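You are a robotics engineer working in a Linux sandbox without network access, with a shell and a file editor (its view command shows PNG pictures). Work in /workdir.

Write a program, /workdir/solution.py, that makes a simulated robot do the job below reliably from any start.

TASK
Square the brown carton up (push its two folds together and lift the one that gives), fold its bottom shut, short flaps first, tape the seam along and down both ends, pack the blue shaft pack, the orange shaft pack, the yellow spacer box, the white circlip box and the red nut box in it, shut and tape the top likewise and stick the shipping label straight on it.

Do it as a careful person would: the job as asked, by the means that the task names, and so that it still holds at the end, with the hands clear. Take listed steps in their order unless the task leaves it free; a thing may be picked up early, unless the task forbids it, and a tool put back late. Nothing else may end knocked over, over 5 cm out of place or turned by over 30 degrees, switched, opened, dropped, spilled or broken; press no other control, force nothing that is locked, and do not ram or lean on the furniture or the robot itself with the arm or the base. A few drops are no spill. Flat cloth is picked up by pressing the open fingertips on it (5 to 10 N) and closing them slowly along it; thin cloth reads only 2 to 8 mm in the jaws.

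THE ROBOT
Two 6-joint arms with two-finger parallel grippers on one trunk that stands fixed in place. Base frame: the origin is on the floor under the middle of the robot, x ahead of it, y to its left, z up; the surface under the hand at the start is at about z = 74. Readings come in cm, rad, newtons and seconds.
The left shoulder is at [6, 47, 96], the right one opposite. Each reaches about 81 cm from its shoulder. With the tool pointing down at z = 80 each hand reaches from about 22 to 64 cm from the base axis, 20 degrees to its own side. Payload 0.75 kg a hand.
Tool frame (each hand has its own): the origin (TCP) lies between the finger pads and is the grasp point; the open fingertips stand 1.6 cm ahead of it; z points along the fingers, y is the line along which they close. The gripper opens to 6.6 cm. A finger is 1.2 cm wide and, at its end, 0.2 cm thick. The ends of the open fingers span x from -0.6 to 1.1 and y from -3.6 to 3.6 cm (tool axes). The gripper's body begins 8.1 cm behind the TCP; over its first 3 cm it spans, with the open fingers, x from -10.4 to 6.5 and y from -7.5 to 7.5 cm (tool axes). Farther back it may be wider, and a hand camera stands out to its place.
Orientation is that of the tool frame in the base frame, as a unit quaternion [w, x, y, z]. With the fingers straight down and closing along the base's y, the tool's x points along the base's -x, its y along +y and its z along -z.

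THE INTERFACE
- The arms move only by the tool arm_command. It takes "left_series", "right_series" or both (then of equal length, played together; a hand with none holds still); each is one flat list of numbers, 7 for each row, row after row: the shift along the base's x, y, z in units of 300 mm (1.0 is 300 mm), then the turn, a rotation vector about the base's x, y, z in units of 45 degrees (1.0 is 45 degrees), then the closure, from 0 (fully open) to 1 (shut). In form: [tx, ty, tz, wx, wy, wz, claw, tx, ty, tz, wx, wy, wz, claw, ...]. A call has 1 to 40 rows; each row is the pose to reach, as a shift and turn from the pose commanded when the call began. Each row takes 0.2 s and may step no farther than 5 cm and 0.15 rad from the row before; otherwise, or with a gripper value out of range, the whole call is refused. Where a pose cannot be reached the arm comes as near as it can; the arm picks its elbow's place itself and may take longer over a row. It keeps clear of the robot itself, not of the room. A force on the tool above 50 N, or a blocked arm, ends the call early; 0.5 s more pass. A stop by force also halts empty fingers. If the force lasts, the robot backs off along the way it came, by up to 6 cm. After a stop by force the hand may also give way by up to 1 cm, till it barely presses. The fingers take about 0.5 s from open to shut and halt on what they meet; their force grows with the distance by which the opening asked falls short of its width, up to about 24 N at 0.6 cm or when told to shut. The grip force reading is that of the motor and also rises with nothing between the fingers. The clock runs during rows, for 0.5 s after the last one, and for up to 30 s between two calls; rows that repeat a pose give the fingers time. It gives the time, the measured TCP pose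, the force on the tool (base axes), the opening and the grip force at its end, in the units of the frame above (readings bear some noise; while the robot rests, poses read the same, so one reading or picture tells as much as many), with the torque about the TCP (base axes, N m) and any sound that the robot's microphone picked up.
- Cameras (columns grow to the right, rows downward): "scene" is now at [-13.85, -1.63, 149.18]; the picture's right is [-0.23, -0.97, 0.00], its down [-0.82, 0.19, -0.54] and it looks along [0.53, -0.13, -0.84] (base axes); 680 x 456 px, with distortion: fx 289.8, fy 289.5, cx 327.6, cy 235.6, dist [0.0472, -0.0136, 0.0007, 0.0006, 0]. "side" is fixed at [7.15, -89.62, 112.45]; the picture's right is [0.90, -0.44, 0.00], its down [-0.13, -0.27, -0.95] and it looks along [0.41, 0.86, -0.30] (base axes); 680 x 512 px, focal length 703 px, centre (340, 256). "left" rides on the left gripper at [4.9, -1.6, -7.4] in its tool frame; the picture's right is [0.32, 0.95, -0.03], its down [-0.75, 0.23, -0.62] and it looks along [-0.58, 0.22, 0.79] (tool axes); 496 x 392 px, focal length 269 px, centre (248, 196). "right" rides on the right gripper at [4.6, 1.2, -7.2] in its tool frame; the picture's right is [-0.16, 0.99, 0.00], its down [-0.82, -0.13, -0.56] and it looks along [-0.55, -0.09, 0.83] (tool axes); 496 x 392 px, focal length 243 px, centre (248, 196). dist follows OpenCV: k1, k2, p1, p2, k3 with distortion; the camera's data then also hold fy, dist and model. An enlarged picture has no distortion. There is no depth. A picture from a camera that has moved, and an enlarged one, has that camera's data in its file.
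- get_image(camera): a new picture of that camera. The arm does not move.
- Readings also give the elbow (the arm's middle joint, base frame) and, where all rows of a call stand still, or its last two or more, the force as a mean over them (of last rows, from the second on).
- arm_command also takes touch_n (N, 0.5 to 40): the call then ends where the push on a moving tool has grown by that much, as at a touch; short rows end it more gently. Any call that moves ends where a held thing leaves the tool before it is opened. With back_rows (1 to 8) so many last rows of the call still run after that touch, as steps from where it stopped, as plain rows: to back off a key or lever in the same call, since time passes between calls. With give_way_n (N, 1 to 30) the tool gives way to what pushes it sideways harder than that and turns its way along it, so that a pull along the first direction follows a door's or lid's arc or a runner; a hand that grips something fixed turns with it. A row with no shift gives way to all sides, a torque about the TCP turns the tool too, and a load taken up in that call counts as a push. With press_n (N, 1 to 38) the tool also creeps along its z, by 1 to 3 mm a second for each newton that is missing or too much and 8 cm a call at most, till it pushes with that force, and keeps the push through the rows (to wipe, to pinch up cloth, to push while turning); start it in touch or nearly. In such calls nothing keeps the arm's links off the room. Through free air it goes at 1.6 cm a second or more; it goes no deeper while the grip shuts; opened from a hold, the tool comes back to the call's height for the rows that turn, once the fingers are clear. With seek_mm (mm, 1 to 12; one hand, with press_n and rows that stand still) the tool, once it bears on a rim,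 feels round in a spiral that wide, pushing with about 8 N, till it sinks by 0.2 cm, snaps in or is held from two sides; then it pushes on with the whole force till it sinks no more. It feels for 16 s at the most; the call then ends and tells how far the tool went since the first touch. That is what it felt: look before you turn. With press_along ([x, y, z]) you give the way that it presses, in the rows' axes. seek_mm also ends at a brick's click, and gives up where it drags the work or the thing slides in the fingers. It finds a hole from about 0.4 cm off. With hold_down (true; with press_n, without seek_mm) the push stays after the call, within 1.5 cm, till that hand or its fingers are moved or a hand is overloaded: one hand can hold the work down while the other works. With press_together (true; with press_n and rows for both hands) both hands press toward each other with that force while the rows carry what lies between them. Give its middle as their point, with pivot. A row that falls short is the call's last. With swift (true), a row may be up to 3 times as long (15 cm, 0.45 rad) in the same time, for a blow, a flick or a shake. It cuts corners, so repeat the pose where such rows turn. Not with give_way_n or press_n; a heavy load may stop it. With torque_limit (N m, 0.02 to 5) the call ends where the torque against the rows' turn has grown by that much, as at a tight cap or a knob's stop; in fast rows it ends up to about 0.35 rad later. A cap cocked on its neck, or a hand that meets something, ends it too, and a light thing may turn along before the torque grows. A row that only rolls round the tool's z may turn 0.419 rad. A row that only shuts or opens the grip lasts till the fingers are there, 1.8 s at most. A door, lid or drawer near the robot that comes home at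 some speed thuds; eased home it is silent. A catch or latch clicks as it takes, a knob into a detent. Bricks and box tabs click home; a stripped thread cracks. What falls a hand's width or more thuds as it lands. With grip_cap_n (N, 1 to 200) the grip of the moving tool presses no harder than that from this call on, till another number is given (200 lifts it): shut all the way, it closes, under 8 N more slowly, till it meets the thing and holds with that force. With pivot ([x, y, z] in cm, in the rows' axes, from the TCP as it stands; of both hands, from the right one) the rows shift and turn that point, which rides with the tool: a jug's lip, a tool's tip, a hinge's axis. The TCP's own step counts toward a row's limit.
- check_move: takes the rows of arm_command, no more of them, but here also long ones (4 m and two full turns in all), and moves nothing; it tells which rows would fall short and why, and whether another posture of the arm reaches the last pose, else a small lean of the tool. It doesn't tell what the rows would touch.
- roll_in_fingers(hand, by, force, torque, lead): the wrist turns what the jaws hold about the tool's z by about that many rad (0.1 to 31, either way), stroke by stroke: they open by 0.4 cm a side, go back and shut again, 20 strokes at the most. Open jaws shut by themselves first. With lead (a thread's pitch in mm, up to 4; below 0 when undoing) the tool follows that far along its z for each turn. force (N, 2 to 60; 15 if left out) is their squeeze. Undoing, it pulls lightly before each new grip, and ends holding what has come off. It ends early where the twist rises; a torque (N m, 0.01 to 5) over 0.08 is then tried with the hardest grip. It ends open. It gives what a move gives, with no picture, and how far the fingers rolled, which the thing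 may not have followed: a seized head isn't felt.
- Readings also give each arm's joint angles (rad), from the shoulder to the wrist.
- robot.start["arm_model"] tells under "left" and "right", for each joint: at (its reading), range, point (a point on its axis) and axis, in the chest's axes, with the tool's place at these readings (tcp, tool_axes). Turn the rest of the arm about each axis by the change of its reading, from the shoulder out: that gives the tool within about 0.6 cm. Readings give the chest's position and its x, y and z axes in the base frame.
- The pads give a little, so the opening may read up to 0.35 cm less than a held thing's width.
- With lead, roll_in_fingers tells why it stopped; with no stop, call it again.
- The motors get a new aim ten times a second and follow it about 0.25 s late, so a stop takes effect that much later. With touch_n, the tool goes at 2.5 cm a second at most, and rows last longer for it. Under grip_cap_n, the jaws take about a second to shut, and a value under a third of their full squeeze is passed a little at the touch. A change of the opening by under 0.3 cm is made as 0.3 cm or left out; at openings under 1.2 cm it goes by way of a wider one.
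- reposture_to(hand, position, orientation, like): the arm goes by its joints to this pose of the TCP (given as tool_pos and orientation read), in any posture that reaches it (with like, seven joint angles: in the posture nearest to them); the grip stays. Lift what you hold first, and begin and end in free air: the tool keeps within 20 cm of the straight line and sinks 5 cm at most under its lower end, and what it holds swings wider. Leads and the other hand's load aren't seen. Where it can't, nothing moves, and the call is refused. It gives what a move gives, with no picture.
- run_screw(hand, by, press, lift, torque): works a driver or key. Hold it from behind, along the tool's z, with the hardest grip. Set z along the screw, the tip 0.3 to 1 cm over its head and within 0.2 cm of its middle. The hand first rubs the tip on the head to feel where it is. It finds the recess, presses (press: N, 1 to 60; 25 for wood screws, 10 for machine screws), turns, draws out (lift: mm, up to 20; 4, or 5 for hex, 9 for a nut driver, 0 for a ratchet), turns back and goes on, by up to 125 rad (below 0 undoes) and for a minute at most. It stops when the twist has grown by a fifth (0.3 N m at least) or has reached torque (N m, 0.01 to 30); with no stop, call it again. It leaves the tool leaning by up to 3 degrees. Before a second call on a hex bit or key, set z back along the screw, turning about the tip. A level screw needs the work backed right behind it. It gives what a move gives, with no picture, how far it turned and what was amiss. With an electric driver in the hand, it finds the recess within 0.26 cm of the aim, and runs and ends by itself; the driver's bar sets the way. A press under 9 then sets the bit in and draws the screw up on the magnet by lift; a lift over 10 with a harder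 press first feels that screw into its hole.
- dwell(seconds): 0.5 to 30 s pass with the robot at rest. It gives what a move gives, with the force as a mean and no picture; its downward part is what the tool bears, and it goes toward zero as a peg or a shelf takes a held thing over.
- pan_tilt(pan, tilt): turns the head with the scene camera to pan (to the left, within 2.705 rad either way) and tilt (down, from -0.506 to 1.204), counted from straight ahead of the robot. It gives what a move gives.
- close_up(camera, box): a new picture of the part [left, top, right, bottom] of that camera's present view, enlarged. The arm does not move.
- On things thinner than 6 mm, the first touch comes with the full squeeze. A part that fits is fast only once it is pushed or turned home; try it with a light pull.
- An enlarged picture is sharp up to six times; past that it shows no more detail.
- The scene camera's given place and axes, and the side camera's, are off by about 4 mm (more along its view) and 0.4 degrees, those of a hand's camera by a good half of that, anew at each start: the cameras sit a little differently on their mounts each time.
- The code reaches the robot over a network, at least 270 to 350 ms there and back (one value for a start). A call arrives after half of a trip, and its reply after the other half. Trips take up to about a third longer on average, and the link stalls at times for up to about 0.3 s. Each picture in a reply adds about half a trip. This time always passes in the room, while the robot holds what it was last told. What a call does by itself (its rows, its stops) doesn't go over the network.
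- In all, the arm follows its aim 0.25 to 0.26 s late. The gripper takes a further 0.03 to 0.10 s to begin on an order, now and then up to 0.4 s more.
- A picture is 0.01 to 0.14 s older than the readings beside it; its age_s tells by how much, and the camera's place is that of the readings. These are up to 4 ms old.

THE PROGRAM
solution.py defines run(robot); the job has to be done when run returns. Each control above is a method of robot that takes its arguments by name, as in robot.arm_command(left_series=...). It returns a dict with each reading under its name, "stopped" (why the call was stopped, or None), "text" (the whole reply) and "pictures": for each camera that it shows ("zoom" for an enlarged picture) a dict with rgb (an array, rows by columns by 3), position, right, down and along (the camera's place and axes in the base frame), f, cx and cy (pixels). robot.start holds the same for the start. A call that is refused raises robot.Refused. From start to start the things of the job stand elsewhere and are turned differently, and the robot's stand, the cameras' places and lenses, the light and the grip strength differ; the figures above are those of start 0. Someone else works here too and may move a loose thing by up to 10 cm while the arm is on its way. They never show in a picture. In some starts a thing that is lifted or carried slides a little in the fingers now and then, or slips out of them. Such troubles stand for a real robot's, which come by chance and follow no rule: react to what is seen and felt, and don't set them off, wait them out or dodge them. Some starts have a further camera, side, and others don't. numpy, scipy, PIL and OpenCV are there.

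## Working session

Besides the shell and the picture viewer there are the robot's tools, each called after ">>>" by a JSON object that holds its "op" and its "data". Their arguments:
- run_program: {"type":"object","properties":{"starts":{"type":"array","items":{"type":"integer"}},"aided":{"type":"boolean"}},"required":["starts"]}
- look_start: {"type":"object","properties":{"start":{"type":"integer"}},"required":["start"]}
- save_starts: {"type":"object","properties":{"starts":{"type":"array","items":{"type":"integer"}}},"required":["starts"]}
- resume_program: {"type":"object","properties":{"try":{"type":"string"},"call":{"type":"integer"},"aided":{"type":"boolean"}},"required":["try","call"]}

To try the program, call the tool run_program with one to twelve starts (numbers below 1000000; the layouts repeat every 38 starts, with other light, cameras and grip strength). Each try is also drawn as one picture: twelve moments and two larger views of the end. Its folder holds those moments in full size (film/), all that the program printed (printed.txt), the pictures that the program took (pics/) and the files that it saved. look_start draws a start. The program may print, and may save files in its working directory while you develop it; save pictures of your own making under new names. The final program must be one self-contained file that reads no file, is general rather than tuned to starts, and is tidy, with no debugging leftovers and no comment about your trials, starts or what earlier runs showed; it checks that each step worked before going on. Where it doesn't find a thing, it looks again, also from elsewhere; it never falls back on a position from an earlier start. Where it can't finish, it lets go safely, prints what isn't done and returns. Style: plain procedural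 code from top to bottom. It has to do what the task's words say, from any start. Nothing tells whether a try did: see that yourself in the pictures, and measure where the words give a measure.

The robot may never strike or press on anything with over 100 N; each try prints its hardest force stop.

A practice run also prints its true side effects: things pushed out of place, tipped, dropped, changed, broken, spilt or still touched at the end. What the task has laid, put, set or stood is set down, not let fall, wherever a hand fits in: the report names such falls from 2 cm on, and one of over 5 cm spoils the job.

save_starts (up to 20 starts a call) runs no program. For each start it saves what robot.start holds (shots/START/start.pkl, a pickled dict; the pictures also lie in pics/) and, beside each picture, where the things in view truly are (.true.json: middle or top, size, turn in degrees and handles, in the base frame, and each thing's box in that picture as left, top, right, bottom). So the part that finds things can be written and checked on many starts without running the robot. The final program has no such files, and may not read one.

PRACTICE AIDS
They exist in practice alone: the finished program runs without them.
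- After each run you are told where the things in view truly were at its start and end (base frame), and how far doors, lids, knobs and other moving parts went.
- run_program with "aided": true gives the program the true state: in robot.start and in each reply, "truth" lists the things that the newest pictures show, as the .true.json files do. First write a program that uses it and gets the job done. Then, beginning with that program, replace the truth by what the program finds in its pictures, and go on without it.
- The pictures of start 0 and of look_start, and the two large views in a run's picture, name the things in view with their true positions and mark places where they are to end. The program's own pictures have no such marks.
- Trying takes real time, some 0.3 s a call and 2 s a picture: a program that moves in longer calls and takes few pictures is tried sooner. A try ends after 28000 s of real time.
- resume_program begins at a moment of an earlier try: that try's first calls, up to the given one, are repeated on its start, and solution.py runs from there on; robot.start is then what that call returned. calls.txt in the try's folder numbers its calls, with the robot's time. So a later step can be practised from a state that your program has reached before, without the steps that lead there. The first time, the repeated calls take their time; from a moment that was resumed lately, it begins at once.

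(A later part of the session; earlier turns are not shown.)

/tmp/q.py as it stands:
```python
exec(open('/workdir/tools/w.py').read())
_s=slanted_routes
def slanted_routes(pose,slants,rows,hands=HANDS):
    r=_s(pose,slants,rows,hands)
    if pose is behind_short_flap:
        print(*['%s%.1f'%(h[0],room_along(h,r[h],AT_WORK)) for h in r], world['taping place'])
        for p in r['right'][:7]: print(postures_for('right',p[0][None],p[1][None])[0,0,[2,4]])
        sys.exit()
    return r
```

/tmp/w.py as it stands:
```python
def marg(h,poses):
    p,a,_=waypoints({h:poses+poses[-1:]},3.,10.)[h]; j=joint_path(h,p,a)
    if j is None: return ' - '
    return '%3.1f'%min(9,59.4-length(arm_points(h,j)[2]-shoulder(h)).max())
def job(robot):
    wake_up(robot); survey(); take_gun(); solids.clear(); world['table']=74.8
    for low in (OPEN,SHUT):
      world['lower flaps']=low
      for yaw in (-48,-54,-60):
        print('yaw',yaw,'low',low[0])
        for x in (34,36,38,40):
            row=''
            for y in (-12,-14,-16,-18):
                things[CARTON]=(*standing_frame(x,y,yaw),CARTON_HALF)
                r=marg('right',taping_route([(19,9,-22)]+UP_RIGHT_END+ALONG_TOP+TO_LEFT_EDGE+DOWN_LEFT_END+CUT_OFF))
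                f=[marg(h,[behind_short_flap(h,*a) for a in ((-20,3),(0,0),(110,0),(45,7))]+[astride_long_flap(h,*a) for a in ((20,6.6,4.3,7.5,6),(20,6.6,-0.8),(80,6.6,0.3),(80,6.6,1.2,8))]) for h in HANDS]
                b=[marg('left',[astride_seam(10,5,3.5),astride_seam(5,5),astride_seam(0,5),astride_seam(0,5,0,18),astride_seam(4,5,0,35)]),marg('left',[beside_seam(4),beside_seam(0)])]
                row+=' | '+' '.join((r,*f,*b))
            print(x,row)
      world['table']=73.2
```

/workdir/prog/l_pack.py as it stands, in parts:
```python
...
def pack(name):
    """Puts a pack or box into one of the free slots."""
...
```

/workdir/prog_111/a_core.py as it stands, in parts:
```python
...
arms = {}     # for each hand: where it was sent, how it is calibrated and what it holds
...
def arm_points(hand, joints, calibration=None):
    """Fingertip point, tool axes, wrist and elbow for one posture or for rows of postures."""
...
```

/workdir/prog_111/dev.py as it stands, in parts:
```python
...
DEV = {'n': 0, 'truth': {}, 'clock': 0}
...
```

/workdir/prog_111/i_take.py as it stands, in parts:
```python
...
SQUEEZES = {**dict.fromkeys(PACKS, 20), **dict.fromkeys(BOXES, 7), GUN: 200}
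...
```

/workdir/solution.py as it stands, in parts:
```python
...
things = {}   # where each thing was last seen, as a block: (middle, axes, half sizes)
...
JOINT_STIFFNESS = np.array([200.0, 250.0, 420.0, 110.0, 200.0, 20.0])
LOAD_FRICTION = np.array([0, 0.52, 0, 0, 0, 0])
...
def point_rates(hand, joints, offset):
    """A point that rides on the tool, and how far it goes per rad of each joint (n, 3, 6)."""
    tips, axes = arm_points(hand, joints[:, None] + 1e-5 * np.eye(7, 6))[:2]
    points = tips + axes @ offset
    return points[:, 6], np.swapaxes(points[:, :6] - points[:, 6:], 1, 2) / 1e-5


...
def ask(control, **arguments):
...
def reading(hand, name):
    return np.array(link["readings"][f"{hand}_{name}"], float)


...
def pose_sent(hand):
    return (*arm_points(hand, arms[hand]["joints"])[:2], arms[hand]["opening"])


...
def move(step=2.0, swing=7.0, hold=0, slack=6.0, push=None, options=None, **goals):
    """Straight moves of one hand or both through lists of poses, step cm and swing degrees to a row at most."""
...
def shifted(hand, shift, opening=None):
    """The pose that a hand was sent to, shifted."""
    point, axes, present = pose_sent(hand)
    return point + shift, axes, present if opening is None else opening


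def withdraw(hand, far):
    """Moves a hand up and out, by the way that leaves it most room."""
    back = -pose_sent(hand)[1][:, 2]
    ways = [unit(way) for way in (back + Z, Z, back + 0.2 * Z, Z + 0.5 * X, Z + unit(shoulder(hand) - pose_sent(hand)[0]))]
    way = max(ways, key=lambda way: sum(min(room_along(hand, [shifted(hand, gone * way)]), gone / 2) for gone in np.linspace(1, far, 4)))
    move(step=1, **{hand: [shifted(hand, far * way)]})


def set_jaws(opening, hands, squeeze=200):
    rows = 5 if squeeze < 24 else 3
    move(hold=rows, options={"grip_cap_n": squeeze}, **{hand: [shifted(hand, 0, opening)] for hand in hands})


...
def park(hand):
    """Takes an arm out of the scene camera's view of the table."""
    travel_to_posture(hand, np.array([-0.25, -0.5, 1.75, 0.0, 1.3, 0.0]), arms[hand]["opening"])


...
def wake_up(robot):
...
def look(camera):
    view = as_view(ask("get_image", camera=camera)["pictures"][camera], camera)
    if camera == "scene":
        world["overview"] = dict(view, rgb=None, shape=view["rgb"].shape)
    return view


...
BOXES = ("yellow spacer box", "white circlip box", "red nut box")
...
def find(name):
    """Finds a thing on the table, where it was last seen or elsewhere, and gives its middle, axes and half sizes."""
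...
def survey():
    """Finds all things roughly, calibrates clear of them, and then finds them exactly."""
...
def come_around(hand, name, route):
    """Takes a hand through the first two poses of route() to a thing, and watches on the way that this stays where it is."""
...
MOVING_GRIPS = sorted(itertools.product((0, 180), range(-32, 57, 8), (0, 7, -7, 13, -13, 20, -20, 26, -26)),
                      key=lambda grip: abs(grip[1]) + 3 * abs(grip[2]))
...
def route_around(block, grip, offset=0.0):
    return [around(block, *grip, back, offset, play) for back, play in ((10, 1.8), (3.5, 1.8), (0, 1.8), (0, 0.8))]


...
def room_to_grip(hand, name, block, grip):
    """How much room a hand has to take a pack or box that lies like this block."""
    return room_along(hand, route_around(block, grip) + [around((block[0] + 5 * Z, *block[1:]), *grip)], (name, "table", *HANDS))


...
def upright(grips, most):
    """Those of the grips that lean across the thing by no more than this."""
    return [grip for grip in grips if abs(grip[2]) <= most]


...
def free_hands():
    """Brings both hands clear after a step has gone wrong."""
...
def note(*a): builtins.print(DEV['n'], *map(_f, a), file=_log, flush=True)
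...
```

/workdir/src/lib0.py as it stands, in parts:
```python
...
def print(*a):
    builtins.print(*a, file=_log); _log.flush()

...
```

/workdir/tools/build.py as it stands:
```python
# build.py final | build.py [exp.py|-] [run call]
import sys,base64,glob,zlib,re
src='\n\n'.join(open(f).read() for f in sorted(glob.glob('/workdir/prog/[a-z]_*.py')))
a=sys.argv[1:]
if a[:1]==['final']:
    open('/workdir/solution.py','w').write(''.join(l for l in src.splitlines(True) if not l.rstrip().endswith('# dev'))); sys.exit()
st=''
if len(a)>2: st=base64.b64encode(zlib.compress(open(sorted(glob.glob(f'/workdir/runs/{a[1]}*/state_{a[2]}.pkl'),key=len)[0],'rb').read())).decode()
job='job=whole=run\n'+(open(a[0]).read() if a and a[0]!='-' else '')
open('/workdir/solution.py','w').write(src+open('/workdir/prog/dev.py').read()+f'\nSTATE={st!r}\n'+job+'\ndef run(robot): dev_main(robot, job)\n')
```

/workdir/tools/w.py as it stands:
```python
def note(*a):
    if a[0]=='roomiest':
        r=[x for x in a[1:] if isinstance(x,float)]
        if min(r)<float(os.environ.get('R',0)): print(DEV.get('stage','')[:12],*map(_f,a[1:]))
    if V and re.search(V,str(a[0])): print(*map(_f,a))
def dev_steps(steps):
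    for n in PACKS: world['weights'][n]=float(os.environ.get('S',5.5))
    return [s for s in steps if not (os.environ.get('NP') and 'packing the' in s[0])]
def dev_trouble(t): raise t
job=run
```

>>> {"op": "resume_program", "data": {"try": "109_start4", "call": 137, "aided": true}}

```text
start 4: the program ran to its end; ended at 504 s after 79 calls; force stops 0; side effects: none; picture: runs/113_start4/film.png
truly, at the start (base frame, cm): brown carton middle [48.6, -19.8, 75.4], turned -90.0 degrees; blue shaft pack middle [65.5, -36.8, 76.4], turned 90.0 degrees; brown carton inside top [44.1, -19.8, 83.5], turned -90.0 degrees; orange shaft pack middle [64.5, -9.1, 76.4], turned 99.0 degrees; yellow spacer box middle [41.3, 10.6, 76.9], turned 6.0 degrees; white circlip box middle [47.6, 3.0, 76.9], turned 9.0 degrees; red nut box middle [32.8, 11.8, 76.9], turned -74.0 degrees; shipping label middle [61.3, 13.5, 82.5], turned -108.0 degrees; brown carton left bottom flap middle [39.9, -14.3, 76.0], turned to 0.0 degrees (shut 90.0, open 0.0); brown carton front bottom flap middle [39.5, -19.8, 75.4], turned to 0.0 degrees (shut 90.0, open 0.0); brown carton left wall middle [48.6, -14.3, 76.0], turned to 2.0 degrees (shut 90.0, open 0.0); label feeder middle [63.8, 12.7, 78.7], turned -108.0 degrees; brown carton back bottom flap middle [39.4, -35.8, 76.3], turned to 0.0 degrees (shut 90.0, open 0.0); brown carton left top flap middle [57.4, -14.4, 76.0], turned to 0.0 degrees (shut 90.0, open 0.0); brown carton back wall middle [48.5, -35.8, 76.3], turned to 178.0 degrees (shut 90.0, open 0.0); brown carton right bottom flap middle [39.7, -41.3, 75.6], turned to -0.0 degrees (shut 90.0, open 0.0)
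truly, at the end (base frame, cm): brown carton middle [48.6, -20.0, 75.4], turned -90.0 degrees; blue shaft pack middle [65.5, -36.8, 76.4], turned 90.0 degrees; brown carton inside top [44.2, -19.9, 83.5], turned -90.0 degrees; orange shaft pack middle [64.5, -9.1, 76.4], turned 99.0 degrees; yellow spacer box middle [41.3, 10.4, 76.9], turned 6.0 degrees; white circlip box middle [47.7, 2.7, 76.9], turned 9.0 degrees; red nut box middle [33.0, 11.8, 76.9], turned -74.0 degrees; shipping label middle [61.3, 13.5, 82.5], turned -108.0 degrees
truly, parts that move: brown carton left bottom flap turns from 90 (shut) to 0 (open) degrees: 0 at the start, 0 to 0 on the way, 0 at the end; brown carton front bottom flap turns from 90 (shut) to 0 (open) degrees: 0 at the start, 0 to 0 on the way, 0 at the end; brown carton left wall turns from 90 (shut) to 0 (open) degrees: 2 at the start, 2 to 2 on the way, 2 at the end; brown carton back bottom flap turns from 90 (shut) to 0 (open) degrees: 0 at the start, 0 to 0 on the way, 0 at the end; brown carton left top flap turns from 90 (shut) to 0 (open) degrees: 0 at the start, 0 to 0 on the way, 0 at the end; brown carton back wall turns from 90 (shut) to 0 (open) degrees: 178 at the start, 178 to 178 on the way, 178 at the end; brown carton right bottom flap turns from 90 (shut) to 0 (open) degrees: -0 at the start, -0 to -0 on the way, -0 at the end; brown carton front top flap turns from 90 (shut) to 0 (open) degrees: 0 at the start, 0 to 0 on the way, 0 at the end
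```

```bash
cd /workdir && grep -E ' (SQ|skip|T) ' runs/113_start4/log.txt | sed 's/\.00//g' | cut -c1-260; cat > exp/sq3.py <<'EOF'
def job(robot):
    SQUEEZES['yellow spacer box'] = 10
    DEV['allow']=DEV.get('troubles',0)+1
    pack('yellow spacer box')
EOF
python3 tools/build.py exp/sq3.py 111_start52 583
```

```text
159 SQ yellow spacer box 4.58 ((8 4.62 4.62 6.90) (9 4.62 4.62 7.80) (10 4.62 4.62 7.80) (11 4.52 4.52 9.10) 4.54)
183 SQ white circlip box 4.72 ((7 4.46 4.47 6) (8 4.49 4.49 5.10) (9 4.47 4.47 6.40) 4.49)
212 SQ red nut box 4.78 ((9 4.76 4.76 6.60) (10 4.75 4.75 9) (11 4.73 4.73 9.60) (12 4.73 4.72 9.80) (13 4.67 4.67 11) 4.75)
```

>>> {"op": "resume_program", "data": {"try": "111_start52", "call": 583, "aided": true}}

```text
start 52: the program ran to its end; ended at 1302 s after 22 calls; force stops 0; side effects: none; picture: runs/114_start52/film.png
truly, at the start (base frame, cm): brown carton middle [45.3, -5.0, 73.4], turned -94.0 degrees; blue shaft pack middle [61.6, 8.1, 74.4], turned -77.0 degrees; brown carton inside top [40.8, -4.7, 81.6], turned -94.0 degrees; orange shaft pack middle [65.4, -22.2, 74.4], turned -82.0 degrees; yellow spacer box middle [42.4, 28.3, 75.0], turned -28.0 degrees; white circlip box middle [39.8, 38.7, 75.0], turned -16.0 degrees; red nut box middle [29.1, 29.7, 75.0], turned 133.0 degrees; shipping label middle [63.6, 29.4, 80.5], turned -68.0 degrees; brown carton front bottom flap middle [36.1, -4.4, 73.4], turned to 0.0 degrees (shut 90.0, open 0.0); brown carton back bottom flap middle [35.1, -20.3, 74.3], turned to 0.0 degrees (shut 90.0, open 0.0); brown carton left bottom flap middle [36.9, 1.1, 74.1], turned to 0.0 degrees (shut 90.0, open 0.0); brown carton back wall middle [44.2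, -20.9, 74.3], turned to 178.0 degrees (shut 90.0, open 0.0); brown carton left wall middle [45.6, 0.5, 74.1], turned to 2.0 degrees (shut 90.0, open 0.0); brown carton right bottom flap middle [35.2, -25.9, 73.7], turned to -0.0 degrees (shut 90.0, open 0.0); brown carton right wall middle [43.9, -26.5, 73.7], turned to 2.0 degrees (shut 90.0, open 0.0); brown carton front top flap middle [54.4, -5.6, 73.4], turned to 0.0 degrees (shut 90.0, open 0.0)
truly, at the end (base frame, cm): brown carton middle [43.6, -0.6, 78.4], turned -92.0 degrees; blue shaft pack middle [38.1, -0.2, 75.3], turned -92.0 degrees; brown carton inside top [35.4, -0.3, 74.0], turned -92.0 degrees; orange shaft pack middle [32.8, -0.3, 75.3], turned 88.0 degrees; yellow spacer box middle [35.1, -8.9, 78.7], turned -92.0 degrees; white circlip box middle [33.3, 37.8, 75.0], turned 120.0 degrees; red nut box middle [29.1, 29.7, 75.0], turned 133.0 degrees; shipping label middle [63.6, 29.4, 80.5], turned -68.0 degrees
truly, parts that move: brown carton front bottom flap turns from 90 (shut) to 0 (open) degrees: 0 at the start, -0.3 to 90.3 on the way, 90 at the end; brown carton back bottom flap turns from 90 (shut) to 0 (open) degrees: 0 at the start, -0.4 to 90.3 on the way, 90 at the end; brown carton left bottom flap turns from 90 (shut) to 0 (open) degrees: 0 at the start, -13.9 to 102.3 on the way, 89.8 at the end; brown carton back wall turns from 90 (shut) to 0 (open) degrees: 178 at the start, 45 to 178 on the way, 89.3 at the end; brown carton left wall turns from 90 (shut) to 0 (open) degrees: 2 at the start, 2 to 98.6 on the way, 90.7 at the end; brown carton right bottom flap turns from 90 (shut) to 0 (open) degrees: -0 at the start, -9.9 to 107.6 on the way, 89.7 at the end; brown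 carton right wall turns from 90 (shut) to 0 (open) degrees: 2 at the start, 2 to 135 on the way, 90.7 at the end; brown carton front top flap turns from 90 (shut) to 0 (open) degrees: 0 at the start, -9.7 to 0.2 on the way, -9.6 at the end
```

```bash
cd /workdir && grep -E 'plan|grip|lifted|in hand|down|inside' runs/114_start52/log.txt | cut -c1-200; cat > exp/sq3.py <<'EOF'
def job(robot):
    DEV['allow']=DEV.get('troubles',0)+1
    pack('yellow spacer box')
EOF
python3 tools/build.py exp/sq3.py 111_start52 583
```

```text
585 plan yellow spacer box (left (0 32 0) (8.80 0 -1.70) 32)
592 grip yellow spacer box l p [42.6  28.04 74.2 ] dp [ 0.07 -0.05 -0.  ] dR [ 0.1 -0.3  0.2] F [-5.7  4.6  5.4] w 5.14
594 lifted l p [42.06 28.21 78.66] dp [-0.47  0.11 -0.55] dR [ 0.6  0.9 -0.2] F [  6.3  -1.  -12.3] w 5.14
596 in hand yellow spacer box [  0.11  -0.15  -0.54   0.5  -30.83  -0.01] 1.00 0.69 (off [ 0.09 -0.14  0.02])
599 down l p [ 34.82 -10.01  79.22] dp [-0.19 -0.1  -0.17] dR [ 0.1  0.  -0.5] F [ 2.1 -4.   1.4] w 5.14
600 inside ((blue [-0.12  2.62 -3.13] -92.00 0) (orange [ 0.13 -2.68 -3.13] 88.00 0) (yellow [ 8.77 -0.13  0.67] -92.00 5))
604 inside ((blue [-0.12  2.62 -3.13] -92.00 0) (orange [ 0.13 -2.68 -3.13] 88.00 0) (yellow [ 8.67 -0.14  0.27] -92.00 0))
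```

>>> {"op": "resume_program", "data": {"try": "111_start52", "call": 583, "aided": true}}

```text
start 52: the program ran to its end; ended at 1279 s after 13 calls; force stops 0; side effects: ct spacers was dropped, not set down; yellow spacer box was let fall 16 cm into its place; picture: runs/115_start52/film.png
truly, at the start (base frame, cm): brown carton middle [45.3, -5.0, 73.4], turned -94.0 degrees; blue shaft pack middle [61.6, 8.1, 74.4], turned -77.0 degrees; brown carton inside top [40.8, -4.7, 81.6], turned -94.0 degrees; orange shaft pack middle [65.4, -22.2, 74.4], turned -82.0 degrees; yellow spacer box middle [42.4, 28.3, 75.0], turned -28.0 degrees; white circlip box middle [39.8, 38.7, 75.0], turned -16.0 degrees; red nut box middle [29.1, 29.7, 75.0], turned 133.0 degrees; shipping label middle [63.6, 29.4, 80.5], turned -68.0 degrees; brown carton front bottom flap middle [36.1, -4.4, 73.4], turned to 0.0 degrees (shut 90.0, open 0.0); brown carton back bottom flap middle [35.1, -20.3, 74.3], turned to 0.0 degrees (shut 90.0, open 0.0); brown carton left bottom flap middle [36.9, 1.1, 74.1], turned to 0.0 degrees (shut 90.0, open 0.0); brown carton back wall middle [44.2, -20.9, 74.3], turned to 178.0 degrees (shut 90.0, open 0.0); brown carton left wall middle [45.6, 0.5, 74.1], turned to 2.0 degrees (shut 90.0, open 0.0); brown carton right bottom flap middle [35.2, -25.9, 73.7], turned to -0.0 degrees (shut 90.0, open 0.0); brown carton right wall middle [43.9, -26.5, 73.7], turned to 2.0 degrees (shut 90.0, open 0.0); brown carton front top flap middle [54.4, -5.6, 73.4], turned to 0.0 degrees (shut 90.0, open 0.0)
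truly, at the end (base frame, cm): brown carton middle [43.6, -0.6, 78.4], turned -92.0 degrees; blue shaft pack middle [38.1, -0.2, 75.3], turned -92.0 degrees; yellow spacer box middle [59.0, 12.9, 75.1], turned -69.0 degrees; white circlip box middle [33.3, 37.8, 75.0], turned 120.0 degrees; red nut box middle [29.1, 29.7, 75.0], turned 133.0 degrees; shipping label middle [63.6, 29.4, 80.5], turned -68.0 degrees; brown carton front top flap middle [44.3, -0.6, 87.5], turned to -9.6 degrees (shut 90.0, open 0.0); brown carton left top flap middle [35.9, 14.5, 87.1], turned to -15.0 degrees (shut 90.0, open 0.0); brown carton left wall middle [35.8, 13.5, 78.4], turned to 90.7 degrees (shut 90.0, open 0.0); brown carton back top flap middle [26.6, 0.2, 87.5], turned to -8.9 degrees (shut 90.0, open 0.0); brown carton left bottom flap middle [35.6, 9.4, 73.8], turned to 89.8 degrees (shut 90.0, open 0.0); brown carton front bottom flap middle [39.5, -0.4, 73.4], turned to 90.0 degrees (shut 90.0, open 0.0); brown carton right top flap middle [35.0, -15.0, 87.0], turned to -15.6 degrees (shut 90.0, open 0.0); brown carton back wall middle [27.2, 0.1, 78.4], turned to 89.3 degrees (shut 90.0, open 0.0); label feeder middle [66.0, 30.4, 76.8], turned -68.0 degrees; brown carton right wall middle [35.0, -13.9, 78.4], turned to 90.7 degrees (shut 90.0, open 0.0)
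truly, parts that move: brown carton front bottom flap turns from 90 (shut) to 0 (open) degrees: 0 at the start, 0 to 90 on the way, 90 at the end; brown carton back bottom flap turns from 90 (shut) to 0 (open) degrees: 0 at the start, 0 to 90.1 on the way, 90.1 at the end; brown carton left bottom flap turns from 90 (shut) to 0 (open) degrees: 0 at the start, 0 to 89.8 on the way, 89.8 at the end; brown carton back wall turns from 90 (shut) to 0 (open) degrees: 178 at the start, 89.3 to 178 on the way, 89.3 at the end; brown carton left wall turns from 90 (shut) to 0 (open) degrees: 2 at the start, 2 to 90.7 on the way, 90.7 at the end; brown carton right bottom flap turns from 90 (shut) to 0 (open) degrees: -0 at the start, -0 to -0 on the way, -0 at the end; brown carton right wall turns from 90 (shut) to 0 (open) degrees: 2 at the start, 2 to 90.7 on the way, 90.7 at the end; brown carton front top flap turns from 90 (shut) to 0 (open) degrees: 0 at the start, -9.6 to 0 on the way, -9.6 at the end
```

```bash
cd /workdir && grep -E 'plan|grip|lifted|in hand|down|inside' runs/115_start52/log.txt | cut -c1-200
```

```text
585 plan yellow spacer box (left (0 32 0) (8.80 0 -1.70) 32)
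592 grip yellow spacer box l p [42.59 28.06 74.21] dp [ 0.06 -0.04  0.01] dR [ 0.   0.  -0.2] F [-5.8  2.9  5.6] w 5.14
594 lifted l p [42.08 28.24 78.6 ] dp [-0.45  0.14 -0.61] dR [0.5 1.  0. ] F [  5.8  -1.1 -13.1] w 5.14
```

```bash
cd /workdir && tail -5 runs/115_start52/log.txt | cut -c1-220; cat tools/q.py; cat tools/dry3.py | head -80
```

```text
594 OFF POSTURE left [ 0.48  0.3   2.31 -0.15 -0.02  0.18] [ 0.48  0.29  2.3  -0.51 -0.03  0.53]
594 lifted l p [42.08 28.24 78.6 ] dp [-0.45  0.14 -0.61] dR [0.5 1.  0. ] F [  5.8  -1.1 -13.1] w 5.14
595 ! (heard: thud stopped in row 19 (left hand): the held thing left the tool; the commanded pose is now the measured one)
596 CRASH Trouble stopped in row 19 (left hand): the held thing left the tool; the commanded pose is now the measured one (job:2807 pack:2518 travel:586 travel_to_posture:578 follow:373 go_on_after:402)
596 CKPT end t 1279.10 cpu 1.15
exec(open('/workdir/tools/w.py').read())
def job(r):
    load('/workdir/runs/'+os.environ['ST']+'.pkl'); link['robot']=r
    exec(os.environ['DO'],globals())
# dry3.py exp.py starts... : ideal robot, vision replaced by expectation
import sys; A=sys.argv[1:]
exec(open('/workdir/tools/env.py').read())
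sys.path.insert(0,'/workdir/tools'); from lay import truth
V=os.environ.get('V')
def note(*a):
    if V and re.search(V,str(a[0])): print('  ',*map(_f,a))
def show(*a): pass
def angles(*a): pass
def ckpt(n=''): DEV['stage']=n
class Rb:
    Refused=KeyError
    def rd(s): return dict(link['readings'],text='',stopped=None,clock=Rb.t,pictures=dict(Rb.start['pictures'],zoom=Rb.start['pictures']['scene']))
    def arm_command(s,**kw):
        for h in HANDS:
            if h+'_series' in kw:
                r=np.array(kw[h+'_series']).reshape(-1,7); r=np.vstack([np.zeros(7),r]); R=matrix_of(r[:,3:6]*np.pi/4)
                assert len(r)<=41 and length(np.diff(r[:,:3],axis=0)).max()*30<=5 and angle_between(R[1:],R[:-1]).max()<=0.15,'step'
        Rb.t+=0.2*len(r)+0.7
        return s.rd()
    def __getattr__(s,n): return lambda **kw:s.rd()
def dev_moved(h,row,stop,o): link['readings'][h+'_joint angles']=list(np.insert(row[6:12],2,0)); link['readings'][h+'_width']=max(row[21],0.25)
def survey():
    T=truth(Rb.s); world['table']=T['yellow spacer box']['foot_top_z'][0] if 'yellow spacer box' in T else 74; world['table felt']=True
    solids["back of the table"] = [([102, 0, 90], np.eye(3), [25, 100, 25])]; look('scene')
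    for n in HALF_SIZES:
        t=T.get(n.replace('white ship','ship'))
        if not t: continue
        c=np.array(t['centre'])+(8*heading(t['yaw']) if n==CARTON else 0); yaw=t['yaw']+90*(n==LABEL)
        if n!=GUN and heading(yaw)@(X if n==LABEL else -Y)<0: yaw+=180
        note_place(n,as_block(n,[*c[:2],yaw,t['size'][0]/7.44 if n in BOXES else 1,0]))
    note_place(GUN,as_block(GUN,[*json.load(open('/workdir/tools/guns.json'))[str(Rb.s)],1,0])); m=json.load(open('/workdir/tools/mats.json'))[str(Rb.s)]; note_table(np.array([*m[:2],world['table']]),turn(Z,m[2]))
    try: feel_table()
    except Trouble as e:
        if 'not felt' not in str(e): raise

def find(n): return things[n]
def fit_carton(blocks,guesses,spread,least=0):
    if len(guesses)==7 and guesses[0][3]>95: guesses=guesses[1:]
    solids[CARTON]=blocks(guesses[0]); return guesses[0]
if os.path.exists('/workdir/tools/fakes.py'): exec(open('/workdir/tools/fakes.py').read())
exec(open(A[0]).read())
for s in (range(38) if A[1]=='all' else map(int,A[1:])):
    Rb.s=s; Rb.t=0; Rb.start=pickle.load(open(f'/workdir/shots/{s}/start.pkl','rb')); DEV['n']=0; DEV.pop('left',0); t0=time.time()
    try: job(Rb()); print(s,'ok',round(Rb.t),DEV['n'],round(time.time()-t0,1))
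    except Trouble as e: snap(); print(s,'TROUBLE',e,[f'{f.name}:{f.lineno}' for f in traceback.extract_tb(e.__traceback__)][1:])
```

```bash
cd /workdir && cat > /tmp/do.py <<'EOF'
_fw=free_way
def free_way(hand,goal,opening):
    j=_fw(hand,goal,opening)
    if arms[hand]['holds']:
        p,R=arm_points(hand,j)[:2]; A=R@arms[hand]['grip'][1].T
        for k in range(0,len(j),2): print(k,p[k].round(1),j[k].round(2),'pitch %.0f roll %.0f'%(np.degrees(np.arcsin(A[k,2,0])),np.degrees(np.arcsin(A[k,2,1]))))
    return j
pack('yellow spacer box')
EOF
ST=111_start52/state_583 DO="$(cat /tmp/do.py)" V=plan python3 tools/dry3.py tools/q.py 14
```

```text
plan yellow spacer box (left (0 32 0) (8.80 0 -1.70) 32)
0 [42.4 28.1 79.2] [ 0.48  0.28  2.31 -0.4  -0.03  0.42] pitch 0 roll 0
2 [44.1 26.7 81. ] [ 0.5   0.27  2.24 -0.37  0.02  0.37] pitch 2 roll 2
4 [46.  24.8 83.5] [ 0.53  0.26  2.16 -0.33  0.08  0.29] pitch 4 roll 4
6 [47.8 22.4 86.8] [ 0.56  0.24  2.06 -0.28  0.16  0.21] pitch 6 roll 6
8 [48.9 20.4 89.7] [ 0.58  0.23  1.97 -0.24  0.22  0.14] pitch 8 roll 7
10 [49.5 18.7 92.2] [ 0.6   0.21  1.91 -0.21  0.27  0.08] pitch 9 roll 8
12 [49.9 17.1 94.8] [ 0.63  0.2   1.84 -0.18  0.32  0.02] pitch 11 roll 9
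14 [50.1 15.5 97.4] [ 0.65  0.19  1.78 -0.15  0.37 -0.03] pitch 12 roll 10
16 [ 50.1  13.9 100.1] [ 0.67  0.18  1.71 -0.11  0.42 -0.09] pitch 13 roll 11
18 [ 49.6  11.7 104.3] [ 0.7   0.16  1.61 -0.07  0.5  -0.17] pitch 15 roll 12
20 [ 47.8   6.9 107.1] [ 0.76  0.22  1.43  0.03  0.63 -0.31] pitch 14 roll 13
22 [ 45.3   1.6 103.8] [ 0.83  0.36  1.28  0.12  0.75 -0.41] pitch 9 roll 10
24 [ 42.8  -2.2 101.2] [ 0.88  0.47  1.17  0.19  0.84 -0.49] pitch 5 roll 7
26 [40.8 -4.6 99.4] [ 0.92  0.54  1.09  0.23  0.9  -0.54] pitch 4 roll 5
28 [38.6 -6.7 97.7] [ 0.95  0.61  1.02  0.28  0.96 -0.59] pitch 2 roll 3
30 [36.1 -8.7 95.9] [ 0.99  0.68  0.94  0.32  1.02 -0.64] pitch 1 roll 1
14 ok 42 599 0.3
```

```bash
cd /workdir && cat > exp/sq.py <<'EOF'
def bob(n=2, up=2.0):
    out = []
    for _ in range(n):
        move(step=0.5, hold=2, left=[shifted('left', up * Z)]); out += [float(reading('left', 'tool_pos')[2])]; F = float(reading('left', 'wrist_force')[2])
        move(step=0.5, hold=1, left=[shifted('left', -up * Z)])
    return np.array(out), F
def job(robot):
    wake_up(robot); survey(); fragile = True
    for name in sorted(BOXES, key=lambda n: 'white' not in n):
      for attempt in range(2):
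        try:
            find(name)
            room, grip = max((min(room_to_grip('left', name, things[name], g), 0.5) - 0.001 * k, g) for k, g in enumerate(upright(MOVING_GRIPS, 7)))
            if room < -0.3: note('skip', name); break
            route = lambda: route_around(things[name], grip)
            come_around('left', name, route); move(step=0.7, hold=1, left=route()[2:])
            z0, F0 = bob(); set_jaws(0, ['left'], 7); z1, F1 = bob()
            r = point_rates('left', arms['left']['joints'][None], np.zeros(3))[1][0, 2]; give = (r ** 2 * (1 + LOAD_FRICTION) / JOINT_STIFFNESS).sum() / 100
            lifts = []
            for f in (1, 2, 3, 4, 5):
                set_jaws(6.2, ['left']); set_jaws(0, ['left'], f); ask('dwell', seconds=1); home = pose_sent('left')
                try: move(step=0.5, hold=4, left=[shifted('left', 1.5 * Z)])
                except Trouble: pass
                look('left'); t = DEV['truth'][name]; lifts.append((f, round(t['centre'][2] + DEV['gauge'][2] - things[name][0][2], 1)))
                move(step=0.5, left=[home])
                if lifts[-1][1] > 1.1: break
            ws = []
            set_jaws(6.2, ['left'])
            for f in (7, 11, 13, 15, 18, 21, 200):
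                set_jaws(0, ['left'], f); ws.append(float(reading('left', 'width')))
            note('SQ', name.split()[0], grip[1:], 'W', (z0 - z1) / give, F0 - F1, lifts, ws, float(reading('left', 'finger_force')))
            set_jaws(6.6, ['left']); withdraw('left', 7); park('left'); break
        except Trouble as t:
            note('T', str(t)); free_hands()
EOF
python3 tools/build.py exp/sq.py; tail -5 solution.py
```

```text
            set_jaws(6.6, ['left']); withdraw('left', 7); park('left'); break
        except Trouble as t:
            note('T', str(t)); free_hands()

def run(robot): dev_main(robot, job)
```

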